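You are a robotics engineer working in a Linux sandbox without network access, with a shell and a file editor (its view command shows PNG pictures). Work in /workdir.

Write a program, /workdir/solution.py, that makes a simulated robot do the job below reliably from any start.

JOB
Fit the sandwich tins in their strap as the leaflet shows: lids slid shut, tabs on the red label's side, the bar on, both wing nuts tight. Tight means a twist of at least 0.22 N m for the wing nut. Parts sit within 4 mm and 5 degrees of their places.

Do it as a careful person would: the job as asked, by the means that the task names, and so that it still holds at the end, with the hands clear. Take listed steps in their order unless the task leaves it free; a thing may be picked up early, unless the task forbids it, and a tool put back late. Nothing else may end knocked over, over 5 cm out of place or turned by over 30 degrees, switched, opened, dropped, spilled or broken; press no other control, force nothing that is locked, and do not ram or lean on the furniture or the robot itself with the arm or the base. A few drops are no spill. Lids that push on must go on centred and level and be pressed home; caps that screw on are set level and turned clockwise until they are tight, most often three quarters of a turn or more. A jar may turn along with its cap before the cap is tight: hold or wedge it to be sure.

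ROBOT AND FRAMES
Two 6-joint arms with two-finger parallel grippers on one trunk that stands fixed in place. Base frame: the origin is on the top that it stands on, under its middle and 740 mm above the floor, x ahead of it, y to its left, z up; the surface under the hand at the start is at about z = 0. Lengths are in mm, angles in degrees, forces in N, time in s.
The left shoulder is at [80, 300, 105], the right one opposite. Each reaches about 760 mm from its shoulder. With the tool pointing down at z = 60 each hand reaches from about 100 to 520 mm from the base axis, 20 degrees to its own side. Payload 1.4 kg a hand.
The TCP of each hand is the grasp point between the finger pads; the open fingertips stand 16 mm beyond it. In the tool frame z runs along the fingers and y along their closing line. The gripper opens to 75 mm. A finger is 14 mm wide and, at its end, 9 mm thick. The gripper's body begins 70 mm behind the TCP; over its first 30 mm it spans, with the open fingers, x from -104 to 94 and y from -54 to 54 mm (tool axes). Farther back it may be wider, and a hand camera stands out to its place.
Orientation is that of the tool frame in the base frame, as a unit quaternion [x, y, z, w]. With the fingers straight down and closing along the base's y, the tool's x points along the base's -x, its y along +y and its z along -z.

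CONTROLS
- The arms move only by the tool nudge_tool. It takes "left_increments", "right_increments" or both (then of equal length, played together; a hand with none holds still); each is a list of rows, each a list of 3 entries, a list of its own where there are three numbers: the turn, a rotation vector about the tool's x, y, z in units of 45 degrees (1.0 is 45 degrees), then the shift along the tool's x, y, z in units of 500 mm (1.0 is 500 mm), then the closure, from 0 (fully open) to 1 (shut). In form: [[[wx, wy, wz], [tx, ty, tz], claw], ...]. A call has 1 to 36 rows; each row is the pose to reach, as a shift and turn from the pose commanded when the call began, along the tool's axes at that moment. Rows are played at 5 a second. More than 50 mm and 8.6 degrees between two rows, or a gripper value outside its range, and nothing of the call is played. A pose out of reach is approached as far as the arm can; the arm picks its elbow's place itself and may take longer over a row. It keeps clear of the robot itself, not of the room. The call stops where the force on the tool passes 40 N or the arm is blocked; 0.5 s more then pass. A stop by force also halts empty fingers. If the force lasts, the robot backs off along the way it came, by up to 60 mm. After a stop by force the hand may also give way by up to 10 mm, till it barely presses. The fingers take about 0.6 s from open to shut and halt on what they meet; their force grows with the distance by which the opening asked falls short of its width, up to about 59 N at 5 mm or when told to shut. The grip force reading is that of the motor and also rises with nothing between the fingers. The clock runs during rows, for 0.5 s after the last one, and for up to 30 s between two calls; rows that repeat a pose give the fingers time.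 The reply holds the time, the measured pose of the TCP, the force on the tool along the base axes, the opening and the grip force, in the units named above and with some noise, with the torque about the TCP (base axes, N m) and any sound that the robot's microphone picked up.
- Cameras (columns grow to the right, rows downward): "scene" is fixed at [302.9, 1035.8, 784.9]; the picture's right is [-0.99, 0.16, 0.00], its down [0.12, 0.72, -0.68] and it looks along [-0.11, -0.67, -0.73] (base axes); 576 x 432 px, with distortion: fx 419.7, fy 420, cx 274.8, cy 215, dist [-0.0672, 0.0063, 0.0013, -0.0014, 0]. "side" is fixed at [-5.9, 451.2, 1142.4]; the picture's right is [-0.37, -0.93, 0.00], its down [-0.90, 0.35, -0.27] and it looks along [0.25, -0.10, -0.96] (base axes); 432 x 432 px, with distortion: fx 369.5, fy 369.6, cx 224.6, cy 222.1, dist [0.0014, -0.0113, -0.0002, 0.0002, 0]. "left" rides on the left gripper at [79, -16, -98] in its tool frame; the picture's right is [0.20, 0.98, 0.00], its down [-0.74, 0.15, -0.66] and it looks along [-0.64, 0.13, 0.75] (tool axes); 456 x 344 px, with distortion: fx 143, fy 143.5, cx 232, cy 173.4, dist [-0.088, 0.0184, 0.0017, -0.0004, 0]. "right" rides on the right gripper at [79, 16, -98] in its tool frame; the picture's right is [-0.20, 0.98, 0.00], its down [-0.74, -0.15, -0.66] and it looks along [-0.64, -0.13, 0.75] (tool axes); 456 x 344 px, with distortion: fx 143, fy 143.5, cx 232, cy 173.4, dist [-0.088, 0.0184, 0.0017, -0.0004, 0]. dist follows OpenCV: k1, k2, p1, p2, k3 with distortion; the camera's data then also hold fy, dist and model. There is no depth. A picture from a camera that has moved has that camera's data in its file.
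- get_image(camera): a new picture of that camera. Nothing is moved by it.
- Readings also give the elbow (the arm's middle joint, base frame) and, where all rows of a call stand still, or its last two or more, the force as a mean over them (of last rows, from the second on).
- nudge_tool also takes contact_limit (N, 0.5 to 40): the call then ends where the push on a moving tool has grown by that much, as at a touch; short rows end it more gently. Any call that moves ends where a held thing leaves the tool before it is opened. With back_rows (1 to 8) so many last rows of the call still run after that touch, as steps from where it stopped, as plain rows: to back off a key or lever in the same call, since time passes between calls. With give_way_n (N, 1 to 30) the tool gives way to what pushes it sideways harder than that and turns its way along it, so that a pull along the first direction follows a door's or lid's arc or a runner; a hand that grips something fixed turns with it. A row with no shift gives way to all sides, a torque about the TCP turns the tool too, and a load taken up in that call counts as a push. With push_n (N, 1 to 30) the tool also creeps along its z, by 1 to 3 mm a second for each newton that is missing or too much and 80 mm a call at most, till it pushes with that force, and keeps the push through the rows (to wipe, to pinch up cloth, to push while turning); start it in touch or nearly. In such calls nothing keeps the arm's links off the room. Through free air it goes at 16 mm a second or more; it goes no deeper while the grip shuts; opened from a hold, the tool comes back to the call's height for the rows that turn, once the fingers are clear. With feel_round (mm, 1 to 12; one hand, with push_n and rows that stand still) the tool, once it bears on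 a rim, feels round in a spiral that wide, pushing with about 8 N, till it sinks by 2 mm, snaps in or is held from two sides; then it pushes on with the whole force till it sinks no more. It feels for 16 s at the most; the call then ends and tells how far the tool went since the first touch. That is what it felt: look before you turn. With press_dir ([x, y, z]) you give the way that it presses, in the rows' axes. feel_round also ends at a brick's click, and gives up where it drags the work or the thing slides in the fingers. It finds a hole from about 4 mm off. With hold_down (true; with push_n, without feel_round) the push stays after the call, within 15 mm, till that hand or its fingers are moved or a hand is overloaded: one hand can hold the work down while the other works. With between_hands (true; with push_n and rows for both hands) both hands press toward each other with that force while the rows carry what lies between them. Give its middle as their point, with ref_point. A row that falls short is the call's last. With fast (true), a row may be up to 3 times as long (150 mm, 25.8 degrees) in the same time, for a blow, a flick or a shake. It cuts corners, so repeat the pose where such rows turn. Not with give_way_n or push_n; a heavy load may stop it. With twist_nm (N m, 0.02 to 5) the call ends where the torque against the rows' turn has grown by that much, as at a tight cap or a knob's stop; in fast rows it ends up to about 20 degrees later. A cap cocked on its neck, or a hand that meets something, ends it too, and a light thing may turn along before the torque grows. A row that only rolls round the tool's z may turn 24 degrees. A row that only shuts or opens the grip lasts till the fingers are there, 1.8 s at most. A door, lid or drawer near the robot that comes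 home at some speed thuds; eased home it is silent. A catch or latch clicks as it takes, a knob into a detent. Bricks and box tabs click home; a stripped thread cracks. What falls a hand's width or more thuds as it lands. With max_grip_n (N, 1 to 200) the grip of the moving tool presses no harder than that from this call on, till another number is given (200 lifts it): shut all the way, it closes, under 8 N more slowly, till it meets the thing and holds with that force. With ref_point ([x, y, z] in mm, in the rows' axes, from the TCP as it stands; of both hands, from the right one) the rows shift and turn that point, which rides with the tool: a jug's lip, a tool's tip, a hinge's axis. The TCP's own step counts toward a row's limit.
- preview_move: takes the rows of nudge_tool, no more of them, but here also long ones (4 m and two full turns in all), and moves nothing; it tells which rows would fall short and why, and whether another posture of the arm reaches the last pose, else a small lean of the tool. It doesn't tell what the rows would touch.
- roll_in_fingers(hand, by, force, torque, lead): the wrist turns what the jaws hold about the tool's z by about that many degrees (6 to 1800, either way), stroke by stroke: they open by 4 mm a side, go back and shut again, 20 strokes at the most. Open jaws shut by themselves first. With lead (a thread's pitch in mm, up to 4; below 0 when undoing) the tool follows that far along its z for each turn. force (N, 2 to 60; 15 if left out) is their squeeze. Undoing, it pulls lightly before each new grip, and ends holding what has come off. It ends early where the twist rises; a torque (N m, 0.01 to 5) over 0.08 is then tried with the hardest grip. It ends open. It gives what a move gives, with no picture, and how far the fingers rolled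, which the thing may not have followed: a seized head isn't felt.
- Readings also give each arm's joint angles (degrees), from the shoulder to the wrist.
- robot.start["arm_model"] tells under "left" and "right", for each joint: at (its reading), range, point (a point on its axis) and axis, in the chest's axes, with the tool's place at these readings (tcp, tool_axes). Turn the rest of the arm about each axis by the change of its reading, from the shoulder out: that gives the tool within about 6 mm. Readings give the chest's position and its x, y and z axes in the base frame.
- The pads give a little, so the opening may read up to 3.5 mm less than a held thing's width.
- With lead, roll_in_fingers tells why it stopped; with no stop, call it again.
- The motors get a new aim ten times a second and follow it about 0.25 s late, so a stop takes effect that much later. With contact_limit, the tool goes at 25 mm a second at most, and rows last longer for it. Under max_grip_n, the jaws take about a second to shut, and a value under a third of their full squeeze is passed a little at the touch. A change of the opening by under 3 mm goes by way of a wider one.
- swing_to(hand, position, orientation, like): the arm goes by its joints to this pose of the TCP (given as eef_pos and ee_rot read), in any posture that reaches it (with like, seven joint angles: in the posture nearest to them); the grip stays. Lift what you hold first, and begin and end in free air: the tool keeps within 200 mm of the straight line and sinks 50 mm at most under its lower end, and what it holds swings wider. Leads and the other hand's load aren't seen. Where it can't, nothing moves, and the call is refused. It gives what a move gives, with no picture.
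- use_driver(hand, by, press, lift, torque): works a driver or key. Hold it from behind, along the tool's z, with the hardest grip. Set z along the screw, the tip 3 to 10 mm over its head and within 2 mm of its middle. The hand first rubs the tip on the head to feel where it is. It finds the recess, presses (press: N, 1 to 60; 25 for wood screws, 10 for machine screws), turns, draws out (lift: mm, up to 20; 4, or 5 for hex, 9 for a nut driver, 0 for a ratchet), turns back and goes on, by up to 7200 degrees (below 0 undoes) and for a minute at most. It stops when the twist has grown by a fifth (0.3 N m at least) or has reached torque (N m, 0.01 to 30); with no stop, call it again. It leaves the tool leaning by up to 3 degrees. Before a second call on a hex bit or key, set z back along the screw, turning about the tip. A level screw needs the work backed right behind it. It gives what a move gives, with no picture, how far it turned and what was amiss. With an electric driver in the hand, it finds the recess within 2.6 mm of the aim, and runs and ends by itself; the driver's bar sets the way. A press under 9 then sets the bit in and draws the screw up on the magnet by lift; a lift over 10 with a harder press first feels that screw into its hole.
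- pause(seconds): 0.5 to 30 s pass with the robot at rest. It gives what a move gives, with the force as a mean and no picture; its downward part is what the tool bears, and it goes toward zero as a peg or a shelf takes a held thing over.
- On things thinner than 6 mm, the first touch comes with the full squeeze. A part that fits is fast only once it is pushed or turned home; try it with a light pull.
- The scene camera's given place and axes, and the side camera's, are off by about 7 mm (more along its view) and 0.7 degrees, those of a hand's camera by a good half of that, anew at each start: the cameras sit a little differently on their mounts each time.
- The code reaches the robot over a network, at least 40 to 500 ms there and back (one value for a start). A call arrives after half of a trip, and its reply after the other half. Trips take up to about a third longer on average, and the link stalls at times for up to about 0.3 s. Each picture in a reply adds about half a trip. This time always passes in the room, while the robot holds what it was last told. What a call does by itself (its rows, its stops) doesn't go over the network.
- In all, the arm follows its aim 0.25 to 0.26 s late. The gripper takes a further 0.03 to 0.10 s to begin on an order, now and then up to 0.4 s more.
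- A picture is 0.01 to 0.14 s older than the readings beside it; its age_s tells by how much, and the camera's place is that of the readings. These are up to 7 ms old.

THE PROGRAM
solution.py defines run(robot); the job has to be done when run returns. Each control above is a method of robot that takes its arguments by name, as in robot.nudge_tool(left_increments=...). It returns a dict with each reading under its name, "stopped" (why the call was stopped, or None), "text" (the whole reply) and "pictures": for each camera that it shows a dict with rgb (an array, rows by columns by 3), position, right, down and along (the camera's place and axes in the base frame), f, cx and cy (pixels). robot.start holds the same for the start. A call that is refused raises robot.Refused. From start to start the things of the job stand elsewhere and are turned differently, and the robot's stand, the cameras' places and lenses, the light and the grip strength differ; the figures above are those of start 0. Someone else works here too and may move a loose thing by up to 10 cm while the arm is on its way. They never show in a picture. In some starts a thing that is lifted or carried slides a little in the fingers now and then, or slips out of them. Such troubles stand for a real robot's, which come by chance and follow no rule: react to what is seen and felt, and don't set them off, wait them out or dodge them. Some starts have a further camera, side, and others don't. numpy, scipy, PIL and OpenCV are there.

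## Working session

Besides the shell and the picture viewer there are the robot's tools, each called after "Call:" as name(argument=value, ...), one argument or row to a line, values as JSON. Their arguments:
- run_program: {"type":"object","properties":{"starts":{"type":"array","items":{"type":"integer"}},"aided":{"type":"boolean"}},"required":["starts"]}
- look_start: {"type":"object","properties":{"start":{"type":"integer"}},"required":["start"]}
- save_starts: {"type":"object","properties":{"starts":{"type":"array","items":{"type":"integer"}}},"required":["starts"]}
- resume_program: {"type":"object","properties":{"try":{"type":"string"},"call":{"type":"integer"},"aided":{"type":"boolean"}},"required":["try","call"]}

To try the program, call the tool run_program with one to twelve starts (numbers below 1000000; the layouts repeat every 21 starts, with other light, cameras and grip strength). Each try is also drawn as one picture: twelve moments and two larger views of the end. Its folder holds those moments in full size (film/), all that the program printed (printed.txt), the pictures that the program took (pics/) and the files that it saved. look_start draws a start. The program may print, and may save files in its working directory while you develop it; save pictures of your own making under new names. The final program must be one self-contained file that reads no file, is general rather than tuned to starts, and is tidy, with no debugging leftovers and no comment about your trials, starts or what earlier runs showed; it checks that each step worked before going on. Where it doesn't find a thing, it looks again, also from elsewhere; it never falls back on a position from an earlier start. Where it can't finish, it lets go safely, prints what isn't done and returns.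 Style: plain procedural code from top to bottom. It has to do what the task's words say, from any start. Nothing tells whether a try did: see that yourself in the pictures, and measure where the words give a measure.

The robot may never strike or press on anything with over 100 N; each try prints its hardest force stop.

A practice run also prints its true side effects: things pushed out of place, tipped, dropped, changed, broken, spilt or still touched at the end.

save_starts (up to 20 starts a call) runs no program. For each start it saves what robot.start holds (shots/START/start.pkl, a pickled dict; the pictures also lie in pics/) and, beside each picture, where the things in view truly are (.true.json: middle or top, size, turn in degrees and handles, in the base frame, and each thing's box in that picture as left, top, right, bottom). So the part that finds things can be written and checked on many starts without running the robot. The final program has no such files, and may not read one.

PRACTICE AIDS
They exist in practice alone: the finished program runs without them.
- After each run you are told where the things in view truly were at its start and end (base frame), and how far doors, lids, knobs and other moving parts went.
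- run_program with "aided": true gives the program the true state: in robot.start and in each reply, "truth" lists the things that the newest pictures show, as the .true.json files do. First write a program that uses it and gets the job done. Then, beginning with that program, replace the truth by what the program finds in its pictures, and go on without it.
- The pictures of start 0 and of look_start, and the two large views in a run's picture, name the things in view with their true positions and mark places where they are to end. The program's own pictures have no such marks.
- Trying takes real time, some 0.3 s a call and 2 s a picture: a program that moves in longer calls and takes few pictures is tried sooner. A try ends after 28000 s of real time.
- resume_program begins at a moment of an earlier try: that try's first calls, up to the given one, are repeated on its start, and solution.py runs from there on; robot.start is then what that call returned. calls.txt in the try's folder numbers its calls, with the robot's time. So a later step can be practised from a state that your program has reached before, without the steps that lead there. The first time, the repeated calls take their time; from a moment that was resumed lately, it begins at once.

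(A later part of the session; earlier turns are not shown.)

View /workdir/view/a.png

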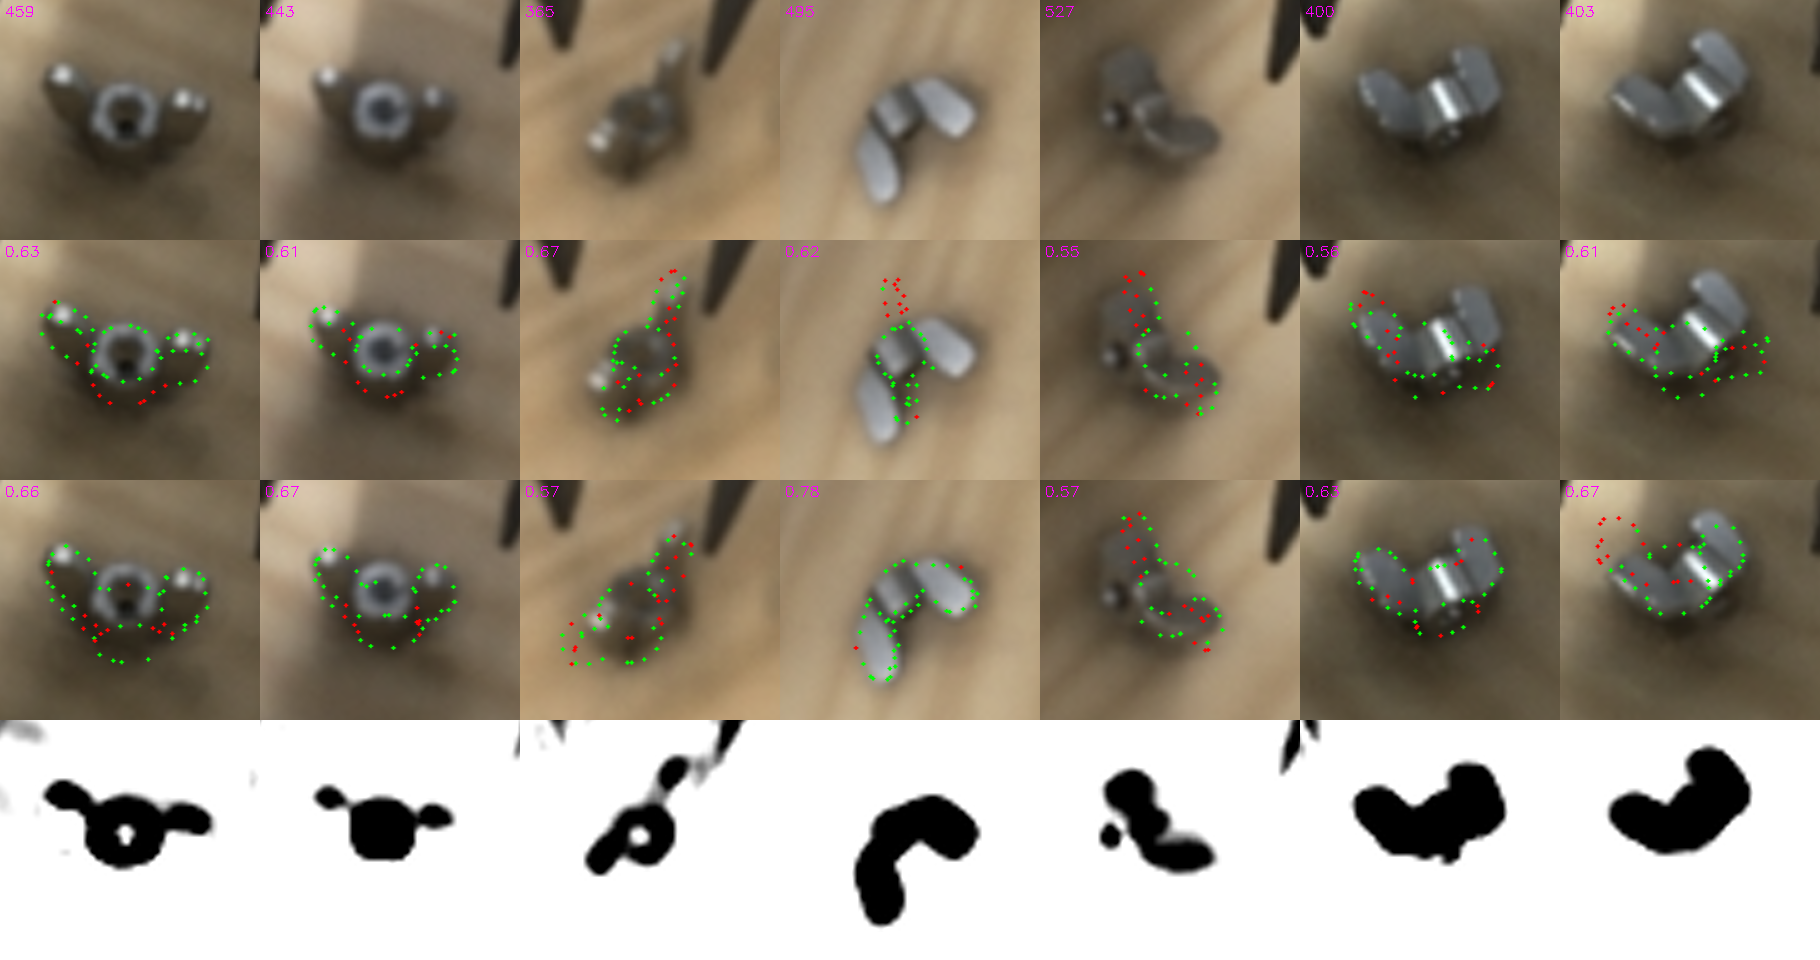

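```bash
cd /workdir; wc -l src/*.py; cat src/a_base.py src/b_see.py
```

```text
  263 src/a_base.py
  304 src/b_see.py
  259 src/c_find.py
  156 src/d_room.py
  231 src/e_move.py
  377 src/f_handle.py
  231 src/g_steps.py
   56 src/h_run.py
 1877 total
"""Fit four sandwich tins in their strap: tins, sliding lids, locking bar, wing nuts.

The left arm does the work and its hand camera does the seeing. Models of the parts are
fitted to the edges in each picture, and one Kalman filter keeps the poses of all parts
together with the errors of the arm's readings. Lengths are in mm, angles in degrees,
poses are 4 x 4 matrices. The strap, the tins and the lids share their axes: x is the way
that a lid slides on (away from the red label), y runs along the strap and z is up.
"""
from contextlib import suppress
from heapq import heappop, heappush
from itertools import product

import cv2
import numpy as np
from scipy.spatial import ConvexHull
from scipy.spatial.transform import Rotation

S = {}  # what is known during a run: the robot, its readings, the things and their errors


# ---------------------------------------------------------------- poses

X, Y, Z = 0, 1, 2


def shift(x=0.0, y=0.0, z=0.0):
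    pose = np.eye(4)
    pose[:3, 3] = x, y, z
    return pose


def turn(axis, angle):
    pose = np.eye(4)
    i, j = (axis + 1) % 3, (axis + 2) % 3
    pose[i, i] = pose[j, j] = np.cos(np.radians(angle))
    pose[j, i] = np.sin(np.radians(angle))
    pose[i, j] = -pose[j, i]
    return pose


def frame(position, axes):
    pose = shift(*position)
    pose[:3, :3] = axes
    return pose


def inverse(pose):
    return frame(-pose[:3, :3].T @ pose[:3, 3], pose[:3, :3].T)


def carry(pose, points):
    return np.asarray(points, float) @ pose[:3, :3].T + pose[:3, 3]


def twist(step):
    """The pose made of a shift (first three numbers) and a rotation vector (last three)."""
    return frame(step[:3], Rotation.from_rotvec(np.radians(step[3:])).as_matrix())


def step_between(a, b):
    """The twist that leads from pose a to pose b, in the axes of a."""
    pose = inverse(a) @ b
    return np.r_[pose[:3, 3], np.degrees(Rotation.from_matrix(pose[:3, :3]).as_rotvec())]


def gap_between(a, b):
    step = step_between(a, b)
    return np.linalg.norm(step[:3]), np.linalg.norm(step[3:])


def adjoint(pose):
    """Takes a small twist in the axes of the pose to the axes in which the pose is given."""
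    axes = pose[:3, :3]
    lever = np.radians(np.cross(pose[:3, 3], axes.T).T)
    return np.block([[axes, lever], [np.zeros((3, 3)), axes]])


def heading(pose):
    return np.degrees(np.arctan2(pose[1, 0], pose[0, 0]))


def pointing(yaw, tilt=0.0):
    """Fingers down with the camera behind them, leaning out by tilt toward the heading yaw."""
    return turn(Z, yaw) @ turn(Y, 180 - tilt)


# ---------------------------------------------------------------- the left arm

FOOT = shift(60, 300, 0)
UPPER_ARM, FOREARM, BEND = 264.0, 252.25, 13.76
WRIST_TO_TOOL = shift(44, 0, 166.3)
JOINT_RANGE = np.array([[-148, -88, 22, -88, 2, -118], [173, 118, 175, 88, 178, 118]])

# The arm's unknowns: the zeros of its joints, their play, its stand (height, two leans), its sag, its elbow's gain.
ZEROS, PLAY, STAND, SAG, GAIN = slice(0, 6), slice(6, 12), slice(12, 15), slice(15, 17), 17
ARM_SPREAD = np.r_[0, 2, 2, 3, 2.5, 2.5, np.full(6, 0.2), 6, 0.4, 0.8, 0.6, 0.6, 0.01]


def links(joints):
    """Poses of the shoulder, the elbow, the wrist and the tool."""
    shoulder = FOOT @ turn(Z, -joints[0]) @ shift(20, 0, 105) @ turn(Y, joints[1])
    elbow = shoulder @ shift(z=UPPER_ARM) @ turn(Y, joints[2] - BEND)
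    wrist = elbow @ shift(z=FOREARM) @ turn(Y, joints[3] + BEND)
    tool = wrist @ shift(z=74) @ turn(X, 90 - joints[4]) @ turn(Z, -joints[5]) @ WRIST_TO_TOOL
    return shoulder, elbow, wrist, tool


def solve_joints(tool):
    """Joint angles of a faultless arm for this pose; beyond its reach, those with a straight elbow."""
    wrist = inverse(FOOT) @ tool @ inverse(WRIST_TO_TOOL)
    azimuth = np.degrees(np.arctan2(wrist[1, 3], wrist[0, 3]))
    wrist = turn(Z, -azimuth) @ wrist
    side = np.degrees(np.arcsin(np.clip(wrist[1, 2], -1, 1)))
    pitch = np.degrees(np.arctan2(wrist[0, 2], wrist[2, 2])) % 360
    out = wrist[0, 3] - 20 - 74 * np.sin(np.radians(pitch))
    up = wrist[2, 3] - 105 - 74 * np.cos(np.radians(pitch))
    fold = np.arccos(np.clip((out**2 + up**2 - UPPER_ARM**2 - FOREARM**2) / (2 * UPPER_ARM * FOREARM), -1, 1))
    lean = np.degrees(np.arctan2(out, up) - np.arctan2(FOREARM * np.sin(fold), UPPER_ARM + FOREARM * np.cos(fold)))
    elbow = np.degrees(fold) + BEND
    roll = heading(turn(X, side) @ turn(Y, -pitch) @ wrist)
    return np.array([-azimuth, lean, elbow, pitch - lean - elbow, 90 + side, -roll])


def joint_errors(joints, arm):
    upper, fore = np.sin(np.radians([joints[1], joints[1] + joints[2] - BEND]))
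    bent = arm[SAG] * [upper + fore - 1, fore - 1] + (0, arm[GAIN] * (joints[2] - 90))
    return arm[ZEROS] + arm[PLAY] + np.r_[0, bent, 0, 0, 0]


def stand(arm):
    height, roll, pitch = arm[STAND]
    return FOOT @ shift(z=height) @ turn(X, roll) @ turn(Y, pitch) @ inverse(FOOT)


def tool_at(joints, arm=None):
    """Where the tool truly is when the joints read so."""
    arm = S["arm"] if arm is None else arm
    return stand(arm) @ links(joints + joint_errors(joints, arm))[3]


def joints_for(tool):
    """What the joints read when the tool truly has this pose."""
    true = solve_joints(inverse(stand(S["arm"])) @ tool)
    return true - joint_errors(true - S["arm"][ZEROS], S["arm"])


def joint_room(tool):
    """Degrees left to the nearest end of a joint's range; below zero the pose is out of reach.
    Those of the elbow count for less, since a nearly straight arm feels forces badly."""
    joints = joints_for(tool)
    return min(((joints - JOINT_RANGE[0]) / (1, 1, 3, 1, 1, 1)).min(), (JOINT_RANGE[1] - joints).min())


# ---------------------------------------------------------------- shapes

WOOD, DARK, RED, BRASS, GREY, BLUE, STEEL, BLACK = range(8)
POCKETS = (-123, -41, 41, 123)
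STUDS = (-180, 180)
STUD_TOP, POST_TOP, BAR_THICKNESS = 77.0, 52.4, 8.0
NUT_SEAT, THREAD_START = POST_TOP + BAR_THICKNESS, STUD_TOP - 9.5
TIN_SEAT, TIN_HEIGHT, LID_SEAT, REST_TOP = 2.0, 48.0, 43.3, 14.0
SIDE_PITCH, ROLLS = 93, (-18, 18)  # of a nut that has fallen over

# Which way brightness, redness and blueness change across an edge from one paint to another.
CONTRAST = np.zeros((8, 8, 3))
for darker, lighter, change in [
        (DARK, WOOD, (1, .5, -.5)), (BLACK, WOOD, (1, .5, -.5)), (GREY, WOOD, (0, .6, -1)), (DARK, GREY, (1, 0, 0)),
        (WOOD, RED, (-.3, 1, 0)), (DARK, RED, (0, 1, 0)), (GREY, RED, (-.3, 1, 0)),
        (WOOD, BRASS, (-.4, .3, -1)), (DARK, BRASS, (0, .5, -1)), (GREY, BRASS, (-.3, .5, -1)),
        (WOOD, BLUE, (-.5, -1, 1)), (DARK, BLUE, (0, -1, 1)), (GREY, BLUE, (-.5, -1, 1)), (BRASS, BLUE, (0, -1, 1))]:
    CONTRAST[darker, lighter] = change
    CONTRAST[lighter, darker] = np.negative(change)


def box(x0, x1, y0, y1, z0, z1):
    return list(product((x0, x1), (y0, y1), (z0, z1)))


def rod(y, *rings):
    angles = np.radians(np.arange(0, 360, 22.5))
    return [(radius * np.cos(a), y + radius * np.sin(a), z) for radius, z in rings for a in angles]


def rounded(length, width, z):
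    return [(a * (length - u), b * (width - v), z)
            for a, b in product((-1, 1), repeat=2) for u, v in ((0, 2.8), (.85, .85), (2.8, 0))]


def make_shape(pieces, spacing=1.5):
    """Convex pieces (corners, paint) as solids, with points strung along all of their edges."""
    solids, strung = [], []
    for corners, paint in pieces:
        corners = np.array(corners, float)
        hull = ConvexHull(corners)
        middle, planes = corners.mean(0), np.unique(hull.equations.round(6), axis=0)
        paints = np.where((paint == GREY) & (planes[:, 2] < .9), STEEL, paint)  # its sides mirror the table
        solids.append(dict(planes=planes, paints=paints, middle=middle,
                           radius=np.linalg.norm(corners - middle, axis=1).max()))
        for face, corner in product(range(len(hull.simplices)), range(3)):
            other = hull.neighbors[face, corner]
            normals = hull.equations[[face, other], :3]
            if other > face and normals[0] @ normals[1] < .99999:
                a, b = corners[np.delete(hull.simplices[face], corner)]
                count = int(np.ceil(np.linalg.norm(b - a) / spacing))
                points = a + np.outer(np.arange(count) + .5, b - a) / count
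                strung.append(np.c_[points, np.tile(np.r_[(b - a) / count, normals.ravel()], (count, 1))])
    points, along, normal_a, normal_b = np.split(np.vstack(strung), 4, axis=1)
    return dict(solids=solids, points=points, along=along, normals=(normal_a, normal_b))


def strap_pieces():
    pieces = [(box(-53.8, -49.6, -45, 45, 2.5, 23.4), RED)]
    for s in (-1, 1):
        pieces += [(box(s * 49.9, s * 52.7, -192, 192, 0, 22.7), DARK),
                   (box(s * 21.7, s * 38.3, -192, 192, 0, TIN_SEAT), DARK),
                   (box(-49.9, 49.9, s * 168.1, s * 192, 2, 6), DARK),
                   (rod(s * 180, (6.9, 3), (6.9, POST_TOP)), DARK),
                   (rod(s * 180, (2.6, 50), (2.6, 75), (1.7, STUD_TOP)), STEEL)]
        pieces += [(box(-49.9, 49.9, y + s * 24, y + s * 26.6, 2, 19.9), DARK) for y in POCKETS]
    return pieces


def tin_pieces():
    pieces = [(rounded(47.3, 21.3, 0) + rounded(48.3, 22.3, 1.5) + rounded(50, 24.5, TIN_HEIGHT), BRASS)]
    for s in (-1, 1):
        lip = product((-1, 1), ((50, 23), (50, 26), (43, 28)), (45.5, TIN_HEIGHT))
        pieces.append(([(a * x, s * y, z) for a, (x, y), z in lip], BRASS))
    return pieces


def lid_pieces():
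    pieces = [(box(-52, 50, -30.5, 30.5, 5.2, 7.5), GREY),
              (box(-47.3, -19.9, -1.9, 1.9, 6.5, 21) + box(-43.3, -23.9, -1.9, 1.9, 21, 25), RED),
              (box(-52, -50, -20, 20, 0, 6.2), GREY)]
    return pieces + [(box(-50, 40, s * 25.1, s * 30.5, 0, 6.2), GREY) for s in (-1, 1)]


def nut_pieces():
    wing = ((6, .5), (17.5, 10), (17.5, 18.4), (15, 21), (9, 18), (6, 8))
    wings = [([(x, s * y, z) for x in (-1.9, 1.9) for y, z in wing], STEEL) for s in (-1, 1)]
    return wings + [(rod(0, (7.5, 0), (6.8, 10)), GREY)]


def on_side(roll):
    """The pose of a nut that lies on its hub and on one wing, with its top toward x."""
    return shift(z=7) @ turn(Y, SIDE_PITCH) @ turn(Z, roll) @ shift(z=-10)


def finger_pieces(width):
    pieces = []
    for s in (-1, 1):
        tip, knee, root, foot = (
            box(x0, x1, s * (width / 2 + y0), s * (width / 2 + y1), z, z) for x0, x1, y0, y1, z in (
                (-6.7, 6.5, 0, 2.3, 16), (-28.9, 6.5, .6, 7, -10.3), (-66.6, 5.6, 3.4, 25.3, -52.7),
                (-66.6, 5.6, 4, 22.8, -61.8)))
        pieces += [(tip + knee, BLACK), (knee + root + foot, BLACK)]
    return pieces + [(box(-45, 5.6, width / 2 - 34, width / 2 + 23.5, -68, -61.8), BLACK)]


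SHAPES = dict(
    strap=make_shape(strap_pieces()), tin=make_shape(tin_pieces()), lid=make_shape(lid_pieces()),
    bar=make_shape([(box(-10.8, 10.8, -192, 192, 0, BAR_THICKNESS), BLUE)]), nut=make_shape(nut_pieces(), 1),
    gripper=make_shape([(box(-104, 6, -50, 50, -160, -66), BLACK)], 5))


# ---------------------------------------------------------------- the things and their errors

COUNTS = dict(strap=1, leaflet=1, tin=4, lid=4, bar=1, nut=2)
ON_TABLE = np.array([1, 1, 0, 0, 0, .6])  # the ways in which a thing that stands can be off
CREEP = .15 * ON_TABLE  # how far it may have gone from one picture to the next


def set_up(robot):
    kinds = ["camera"] + [kind for kind, count in COUNTS.items() for _ in range(count)]
    things = [dict(kind=kind, parent=None, pose=None, drift=np.zeros(6), fit=None, done=False, failed=[],
                   errors=slice(len(ARM_SPREAD) + 6 * i, len(ARM_SPREAD) + 6 * i + 6)) for i, kind in enumerate(kinds)]
    S.clear()
    S.update(robot=robot, hand=dict(kind="hand"), camera=things[0], strap=things[1], things=things[1:], grip=0.0,
             arm=np.zeros(len(ARM_SPREAD)), spread=np.diag(np.r_[ARM_SPREAD, np.zeros(6 * len(things))] ** 2))
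    note_reply(robot.start)
    S.update(looked_from=S["joints"], aim=S["joints"], way=np.zeros(6), rests=[], mounts=[])
    put(S["camera"], S["hand"], given_mount(robot.start["pictures"]["left"]), (3, 3, 3, .4, .4, .4))


def read_pose(reply, hand="left"):
    return frame(reply[hand + "_eef_pos"], Rotation.from_quat(reply[hand + "_ee_rot"]).as_matrix())


def given_pose(picture):
    axes = np.transpose([picture["right"], picture["down"], picture["along"]])
    return frame(picture["position"], Rotation.from_matrix(axes).as_matrix())


def given_mount(picture):
    """Where the robot takes its camera to be on the tool, as a mean over all pictures up to this one."""
    S["mounts"].append(step_between(read_pose(S["reply"]), given_pose(picture)))
    return twist(np.median(S["mounts"], axis=0))


def note_reply(reply):
    S.update(reply=reply, joints=solve_joints(read_pose(reply)), width=reply["left_grip_width"])


def root(thing):
    """The thing that stands on the table or is held and that carries this one."""
    return thing if thing["parent"] is None or thing["parent"] is S["hand"] else root(thing["parent"])


def known(*kinds):
    return [t for t in S["things"] if root(t)["pose"] is not None and (not kinds or t["kind"] in kinds)]


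def family(thing):
    return [t for t in known() if root(t) is thing]


def put(thing, parent, pose, spread, drift=0.0):
    """Note that a thing sits so on its parent (None is the table), give or take the spread."""
    errors = thing["errors"]
    thing.update(parent=parent, pose=pose, drift=np.zeros(6) + drift)
    S["spread"][errors, :] = S["spread"][:, errors] = 0
    doubt(thing, spread)


def doubt(thing, spread):
    """Widen a thing's spread; it is given in the thing's own axes or, if it is held, in the tool's."""
    axes = adjoint(inverse(thing["pose"])) if is_held(thing) else np.eye(6)
    S["spread"][thing["errors"], thing["errors"]] += axes @ np.diag(np.square(spread, dtype=float)) @ axes.T


def is_held(thing):
    return thing["parent"] is S["hand"] and thing is not S["camera"]


def place_of(thing):
    if thing is None:
        return np.eye(4)
    if thing is S["hand"]:
        return tool_at(S["joints"])
    return place_of(thing["parent"]) @ thing["pose"]


def is_upright(thing):
    """Whether a loose thing stands as it should on the table, or on the bar's rest."""
    return np.allclose(place_of(thing)[2], (0, 0, 1, REST_TOP * (thing["kind"] == "bar")), atol=.05)


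def sway(thing):
    """The twist of a thing, in the table's axes, for each of the filter's unknowns."""
    rates = np.zeros((6, len(S["spread"])))
    if thing is S["hand"]:
        back = inverse(place_of(thing))
        for i, change in enumerate(np.eye(len(ARM_SPREAD)) * 1e-3):
            moved = tool_at(S["joints"], S["arm"] + change) @ back
            rates[:, i] = np.r_[moved[:3, 3], np.degrees(moved[[2, 0, 1], [1, 2, 0]])] * 1e3
    elif thing is not None:
        rates += sway(thing["parent"])
        rates[:, thing["errors"]] += adjoint(place_of(thing))
    return rates


def correct(change):
    S["arm"] = S["arm"] + change[:len(ARM_SPREAD)]
    for thing in [S["camera"]] + known():
        thing["pose"] = thing["pose"] @ twist(change[thing["errors"]])


def forget_play():
    """The joints' play changes as the arm moves."""
    kept = np.ones(len(S["spread"]))
    kept[PLAY] = .85 * np.exp(-np.abs(S["joints"] - S["looked_from"]).max() / 20)
    S["arm"] = S["arm"] * kept[:len(ARM_SPREAD)]
    S["spread"] = S["spread"] * np.outer(kept, kept)
    S["spread"][PLAY, PLAY] += np.diag((1 - kept[PLAY] ** 2) * ARM_SPREAD[PLAY] ** 2)
    S["looked_from"] = S["joints"]


# ---------------------------------------------------------------- fitting shapes to pictures

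FIT_STAGES = ((12, (7, 5, 3.5, 2.5)), (6, (2.5, 1.8, 1.2)), (3, (1, .7)))  # px: reach, then blurs
GOOD_FIT = dict(strap=.55, tin=.55, lid=.55, bar=.55, nut=.46)  # the share of its edges that must show
CLEAR_FIT = dict(strap=.55, tin=.65, lid=.65, bar=.72, nut=.58)  # the same, for a thing at a new place
ENOUGH_EDGE = 8


def take_picture():
    picture = dict(S["robot"].get_image(camera="left")["pictures"]["left"])
    colours = cv2.cvtColor(np.float32(picture["rgb"]) / 255, cv2.COLOR_RGB2YCrCb) * np.float32([255, 400, 400])
    S["joints"] = solve_joints(given_pose(picture) @ inverse(given_mount(picture)))
    picture.update(joints=S["joints"], fingers=make_shape(finger_pieces(S["width"]), 1),
                   colours=cv2.GaussianBlur(colours, (0, 0), .5))
    return picture


def project(picture, points):
    k1, k2, p1, p2 = picture["dist"][:4]
    depth = np.maximum(points[..., 2], 1.0)
    x, y = points[..., 0] / depth, points[..., 1] / depth
    r2 = x * x + y * y
    radial = 1 + k1 * r2 + k2 * r2 * r2
    return np.stack([picture["f"] * (x * radial + 2 * p1 * x * y + p2 * (r2 + 2 * x * x)) + picture["cx"],
                     picture["fy"] * (y * radial + 2 * p2 * x * y + p1 * (r2 + 2 * y * y)) + picture["cy"]], -1)


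def in_picture(picture, points, border=4):
    pixels = project(picture, points)
    limit = np.array(picture["rgb"].shape[1::-1]) - 1 - border
    return (points[..., 2] > 10) & ((pixels > border) & (pixels < limit)).all(-1)


def cast_rays(scene, rays):
    """Depth, paint and surface normal of what unit rays from the camera meet first."""
    depth, paint, normal = np.full(len(rays), 1e4), np.zeros(len(rays), int), np.zeros((len(rays), 3))
    for shape, pose in scene:
        eye = inverse(pose)[:3, 3]
        for solid in shape["solids"]:
            middle = carry(pose, solid["middle"])
            tangent = middle @ middle - solid["radius"] ** 2
            near = np.flatnonzero(rays @ middle > (np.sqrt(tangent) if tangent > 0 else -1e9))
            normals = solid["planes"][:, :3] @ pose[:3, :3].T
            slope = rays[near] @ normals.T + 1e-12
            meets = -(solid["planes"] @ np.r_[eye, 1]) / slope
            entries = np.where(slope < 0, meets, -1e9)
            entry = entries.max(1)
            hit = (0 < entry) & (entry < np.where(slope > 0, meets, 1e9).min(1)) & (entry < depth[near])
            face = entries[hit].argmax(1)
            depth[near[hit]], paint[near[hit]], normal[near[hit]] = entry[hit], solid["paints"][face], normals[face]
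    return depth, paint, normal


def outline(picture, shape, pose):
    """Points about 3 px apart on the edges that face the camera, and their directions, in its axes."""
    to_eye = inverse(pose)[:3, 3] - shape["points"]
    a, b = shape["normals"]
    faces_a, faces_b = (to_eye * a).sum(1) > 0, (to_eye * b).sum(1) > 0
    shown = (faces_a != faces_b) | (faces_a & ((a * b).sum(1) < .6))
    points, along = carry(pose, shape["points"][shown]), shape["along"][shown] @ pose[:3, :3].T
    inside = in_picture(picture, points)
    points, along = points[inside], along[inside]
    run = np.cumsum(np.linalg.norm(project(picture, points + along) - project(picture, points), axis=1))
    chosen = np.diff(run // 3, prepend=0) > 0
    return points[chosen], along[chosen]


def expected_edges(picture, things):
    """The edge points of these things that nothing hides, with what should show on their two sides."""
    view = inverse(place_of(S["camera"]))
    hand = view @ place_of(S["hand"])
    parts = {id(t): (SHAPES[t["kind"]], view @ place_of(t)) for t in known(*SHAPES)}
    parts[id(S["hand"])] = (picture["fingers"], hand)
    outlines = [outline(picture, *parts[id(t)]) for t in things]
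    owner = np.repeat(np.arange(len(things)), [len(points) for points, _ in outlines])
    points, along = (np.vstack(part) for part in zip(*outlines))
    pixels = project(picture, points)
    tangent = project(picture, points + .01 * along) - pixels
    across = tangent[:, ::-1] * (-1, 1) / np.linalg.norm(tangent, axis=1, keepdims=True)
    sideways = np.cross(points, along)
    sideways /= np.linalg.norm(sideways, axis=1, keepdims=True)
    gain = ((project(picture, points + .01 * sideways) - pixels) * across).sum(1, keepdims=True) / .01
    rays = np.vstack([points + offset * sideways / gain for offset in (-2.5, -.15, .15, 2.5)])
    scene = list(parts.values()) + [(SHAPES["gripper"], hand)]
    depth, paint, normal = cast_rays(scene, rays / np.linalg.norm(rays, axis=1, keepdims=True))
    depth, paint, normal = depth.reshape(4, -1), paint.reshape(4, -1), normal.reshape(4, -1, 3)
    changes = (paint[1:] != paint[:-1]) | ((paint[1:] != WOOD) & ((normal[1:] * normal[:-1]).sum(2) < .6))
    distance = np.linalg.norm(points, axis=1)
    seen = changes[1] & (np.abs(depth[1:3].min(0) - distance) < .6 + .008 * distance)
    weight = np.where(paint[1] != paint[2], 1, .25) * np.where(changes[0] | changes[2], .4, 1)
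    rates = np.c_[sideways * gain, np.radians(np.cross(points, sideways * gain))]
    edges = dict(owner=owner, pixels=pixels, across=across, rates=rates, weight=weight,
                 contrast=CONTRAST[paint[1], paint[2]])
    return {name: values[seen] for name, values in edges.items()}


def search_edges(picture, edges, reach):
    """Offsets and credit of the three strongest edges that the picture shows across each expected one."""
    offsets = np.arange(-reach - 1, reach + 1.1, .5)
    profile = 0
    for sidestep in (-1, 0, 1):
        start = edges["pixels"] + sidestep * edges["across"][:, ::-1] * (1, -1)
        path = np.float32(start[:, None] + offsets[:, None] * edges["across"][:, None])
        profile = profile + cv2.remap(picture["colours"], path, None, cv2.INTER_CUBIC, None, cv2.BORDER_REPLICATE) / 3
    change = profile[:, 2:] - profile[:, :-2]
    size = np.linalg.norm(change, axis=2) * np.where((change * edges["contrast"][:, None]).sum(2) >= 0, 1, .1)
    before, here, after = size[:, :-2], size[:, 1:-1], size[:, 2:]
    strength = np.where((here > before) & (here >= after), here, 0)
    place = offsets[2:-2] + .25 * (before - after) / np.minimum(before - 2 * here + after, -1e-6)
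    best = np.argsort(-strength, 1)[:, :3]
    place, strength = np.take_along_axis(place, best, 1), np.take_along_axis(strength, best, 1)
    return np.clip(place, -reach, reach), np.minimum(strength / 12, 1) ** 2 * np.sqrt(strength / (strength[:, :1] + 1e-6))


def fit_shapes(picture, things):
    """Correct the filter by the edges of these things. Gives the share of each one's edges that was
    found, or None for a thing that hardly shows."""
    prior, total = S["spread"], np.zeros(len(S["spread"]))
    for reach, blurs in FIT_STAGES:
        edges = expected_edges(picture, things)
        if not len(edges["owner"]):
            return [None] * len(things)
        place, credit = search_edges(picture, edges, reach)
        to_view, camera = adjoint(inverse(place_of(S["camera"]))), sway(S["camera"])
        rates = np.zeros((len(place), len(total)))
        for i, thing in enumerate(things):
            own = edges["owner"] == i
            rates[own] = edges["rates"][own] @ (to_view @ (sway(thing) - camera))
        unsure = np.maximum(1.5 * np.sqrt(np.abs(((rates @ prior) * rates).sum(1))), .7)
        change = np.zeros(len(total))
        for blur in np.repeat(blurs, 3):
            blur = np.minimum(blur, unsure)
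            miss = place - (rates @ change)[:, None]
            likely = credit * np.exp(-.5 * (miss / blur[:, None]) ** 2)
            found = edges["weight"] * likely.sum(1) / (likely.sum(1) + .15)
            weighted = rates.T * (found / (2 * blur) ** 2)
            after = np.linalg.solve(np.eye(len(total)) + prior @ (weighted @ rates), prior)
            target = (likely * miss).sum(1) / (likely.sum(1) + 1e-9) + rates @ (total + change)
            change = after @ (weighted @ target) - total
        correct(change)
        total += change
    S["spread"] = (after + after.T) / 2
    expected, found = (np.bincount(edges["owner"], w, len(things)) for w in (edges["weight"], found))
    return [f / e if e >= ENOUGH_EDGE else None for f, e in zip(found, expected)]


def remember():
    return S["arm"], S["spread"].copy(), [dict(t) for t in [S["camera"]] + S["things"]]


def recall(memory):
    S.update(arm=memory[0], spread=memory[1].copy())
    for thing, before in zip([S["camera"]] + S["things"], memory[2]):
        thing.update(before)


def match(picture, things=None):
    """Fit the things to a picture, leaving out those that are not where they are expected.
    Each one's "fit" then tells the share of its edges that was found, or is None if it hardly shows."""
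    S["joints"] = picture["joints"]
    forget_play()
    things = things or known(*SHAPES)
    for thing in things:
        doubt(thing, thing["drift"])
    memory, shares = remember(), []
    while things:
        fits = list(zip(things, fit_shapes(picture, things)))
        shares += fits
        spare = [(t, share - GOOD_FIT[t["kind"]]) for t, share in fits if share is not None]
        worst = min([margin for _, margin in spare], default=0)
        if worst >= 0:
            break
        things = [t for t, margin in spare if margin > min(worst + .15, 0)]
        recall(memory)
    for thing, share in shares:
        thing["fit"] = share


def share_found(thing):
    """The mean fit of a thing and of what it carries."""
    return np.mean([t["fit"] for t in family(thing) or [thing] if t["fit"] is not None] or [0])


def fits(thing):
    return share_found(thing) >= GOOD_FIT[thing["kind"]]


def is_astray(thing):
    """Whether a thing should show in the last picture and clearly does not."""
    return thing["fit"] is not None and share_found(thing) < GOOD_FIT[thing["kind"]] - .12
```

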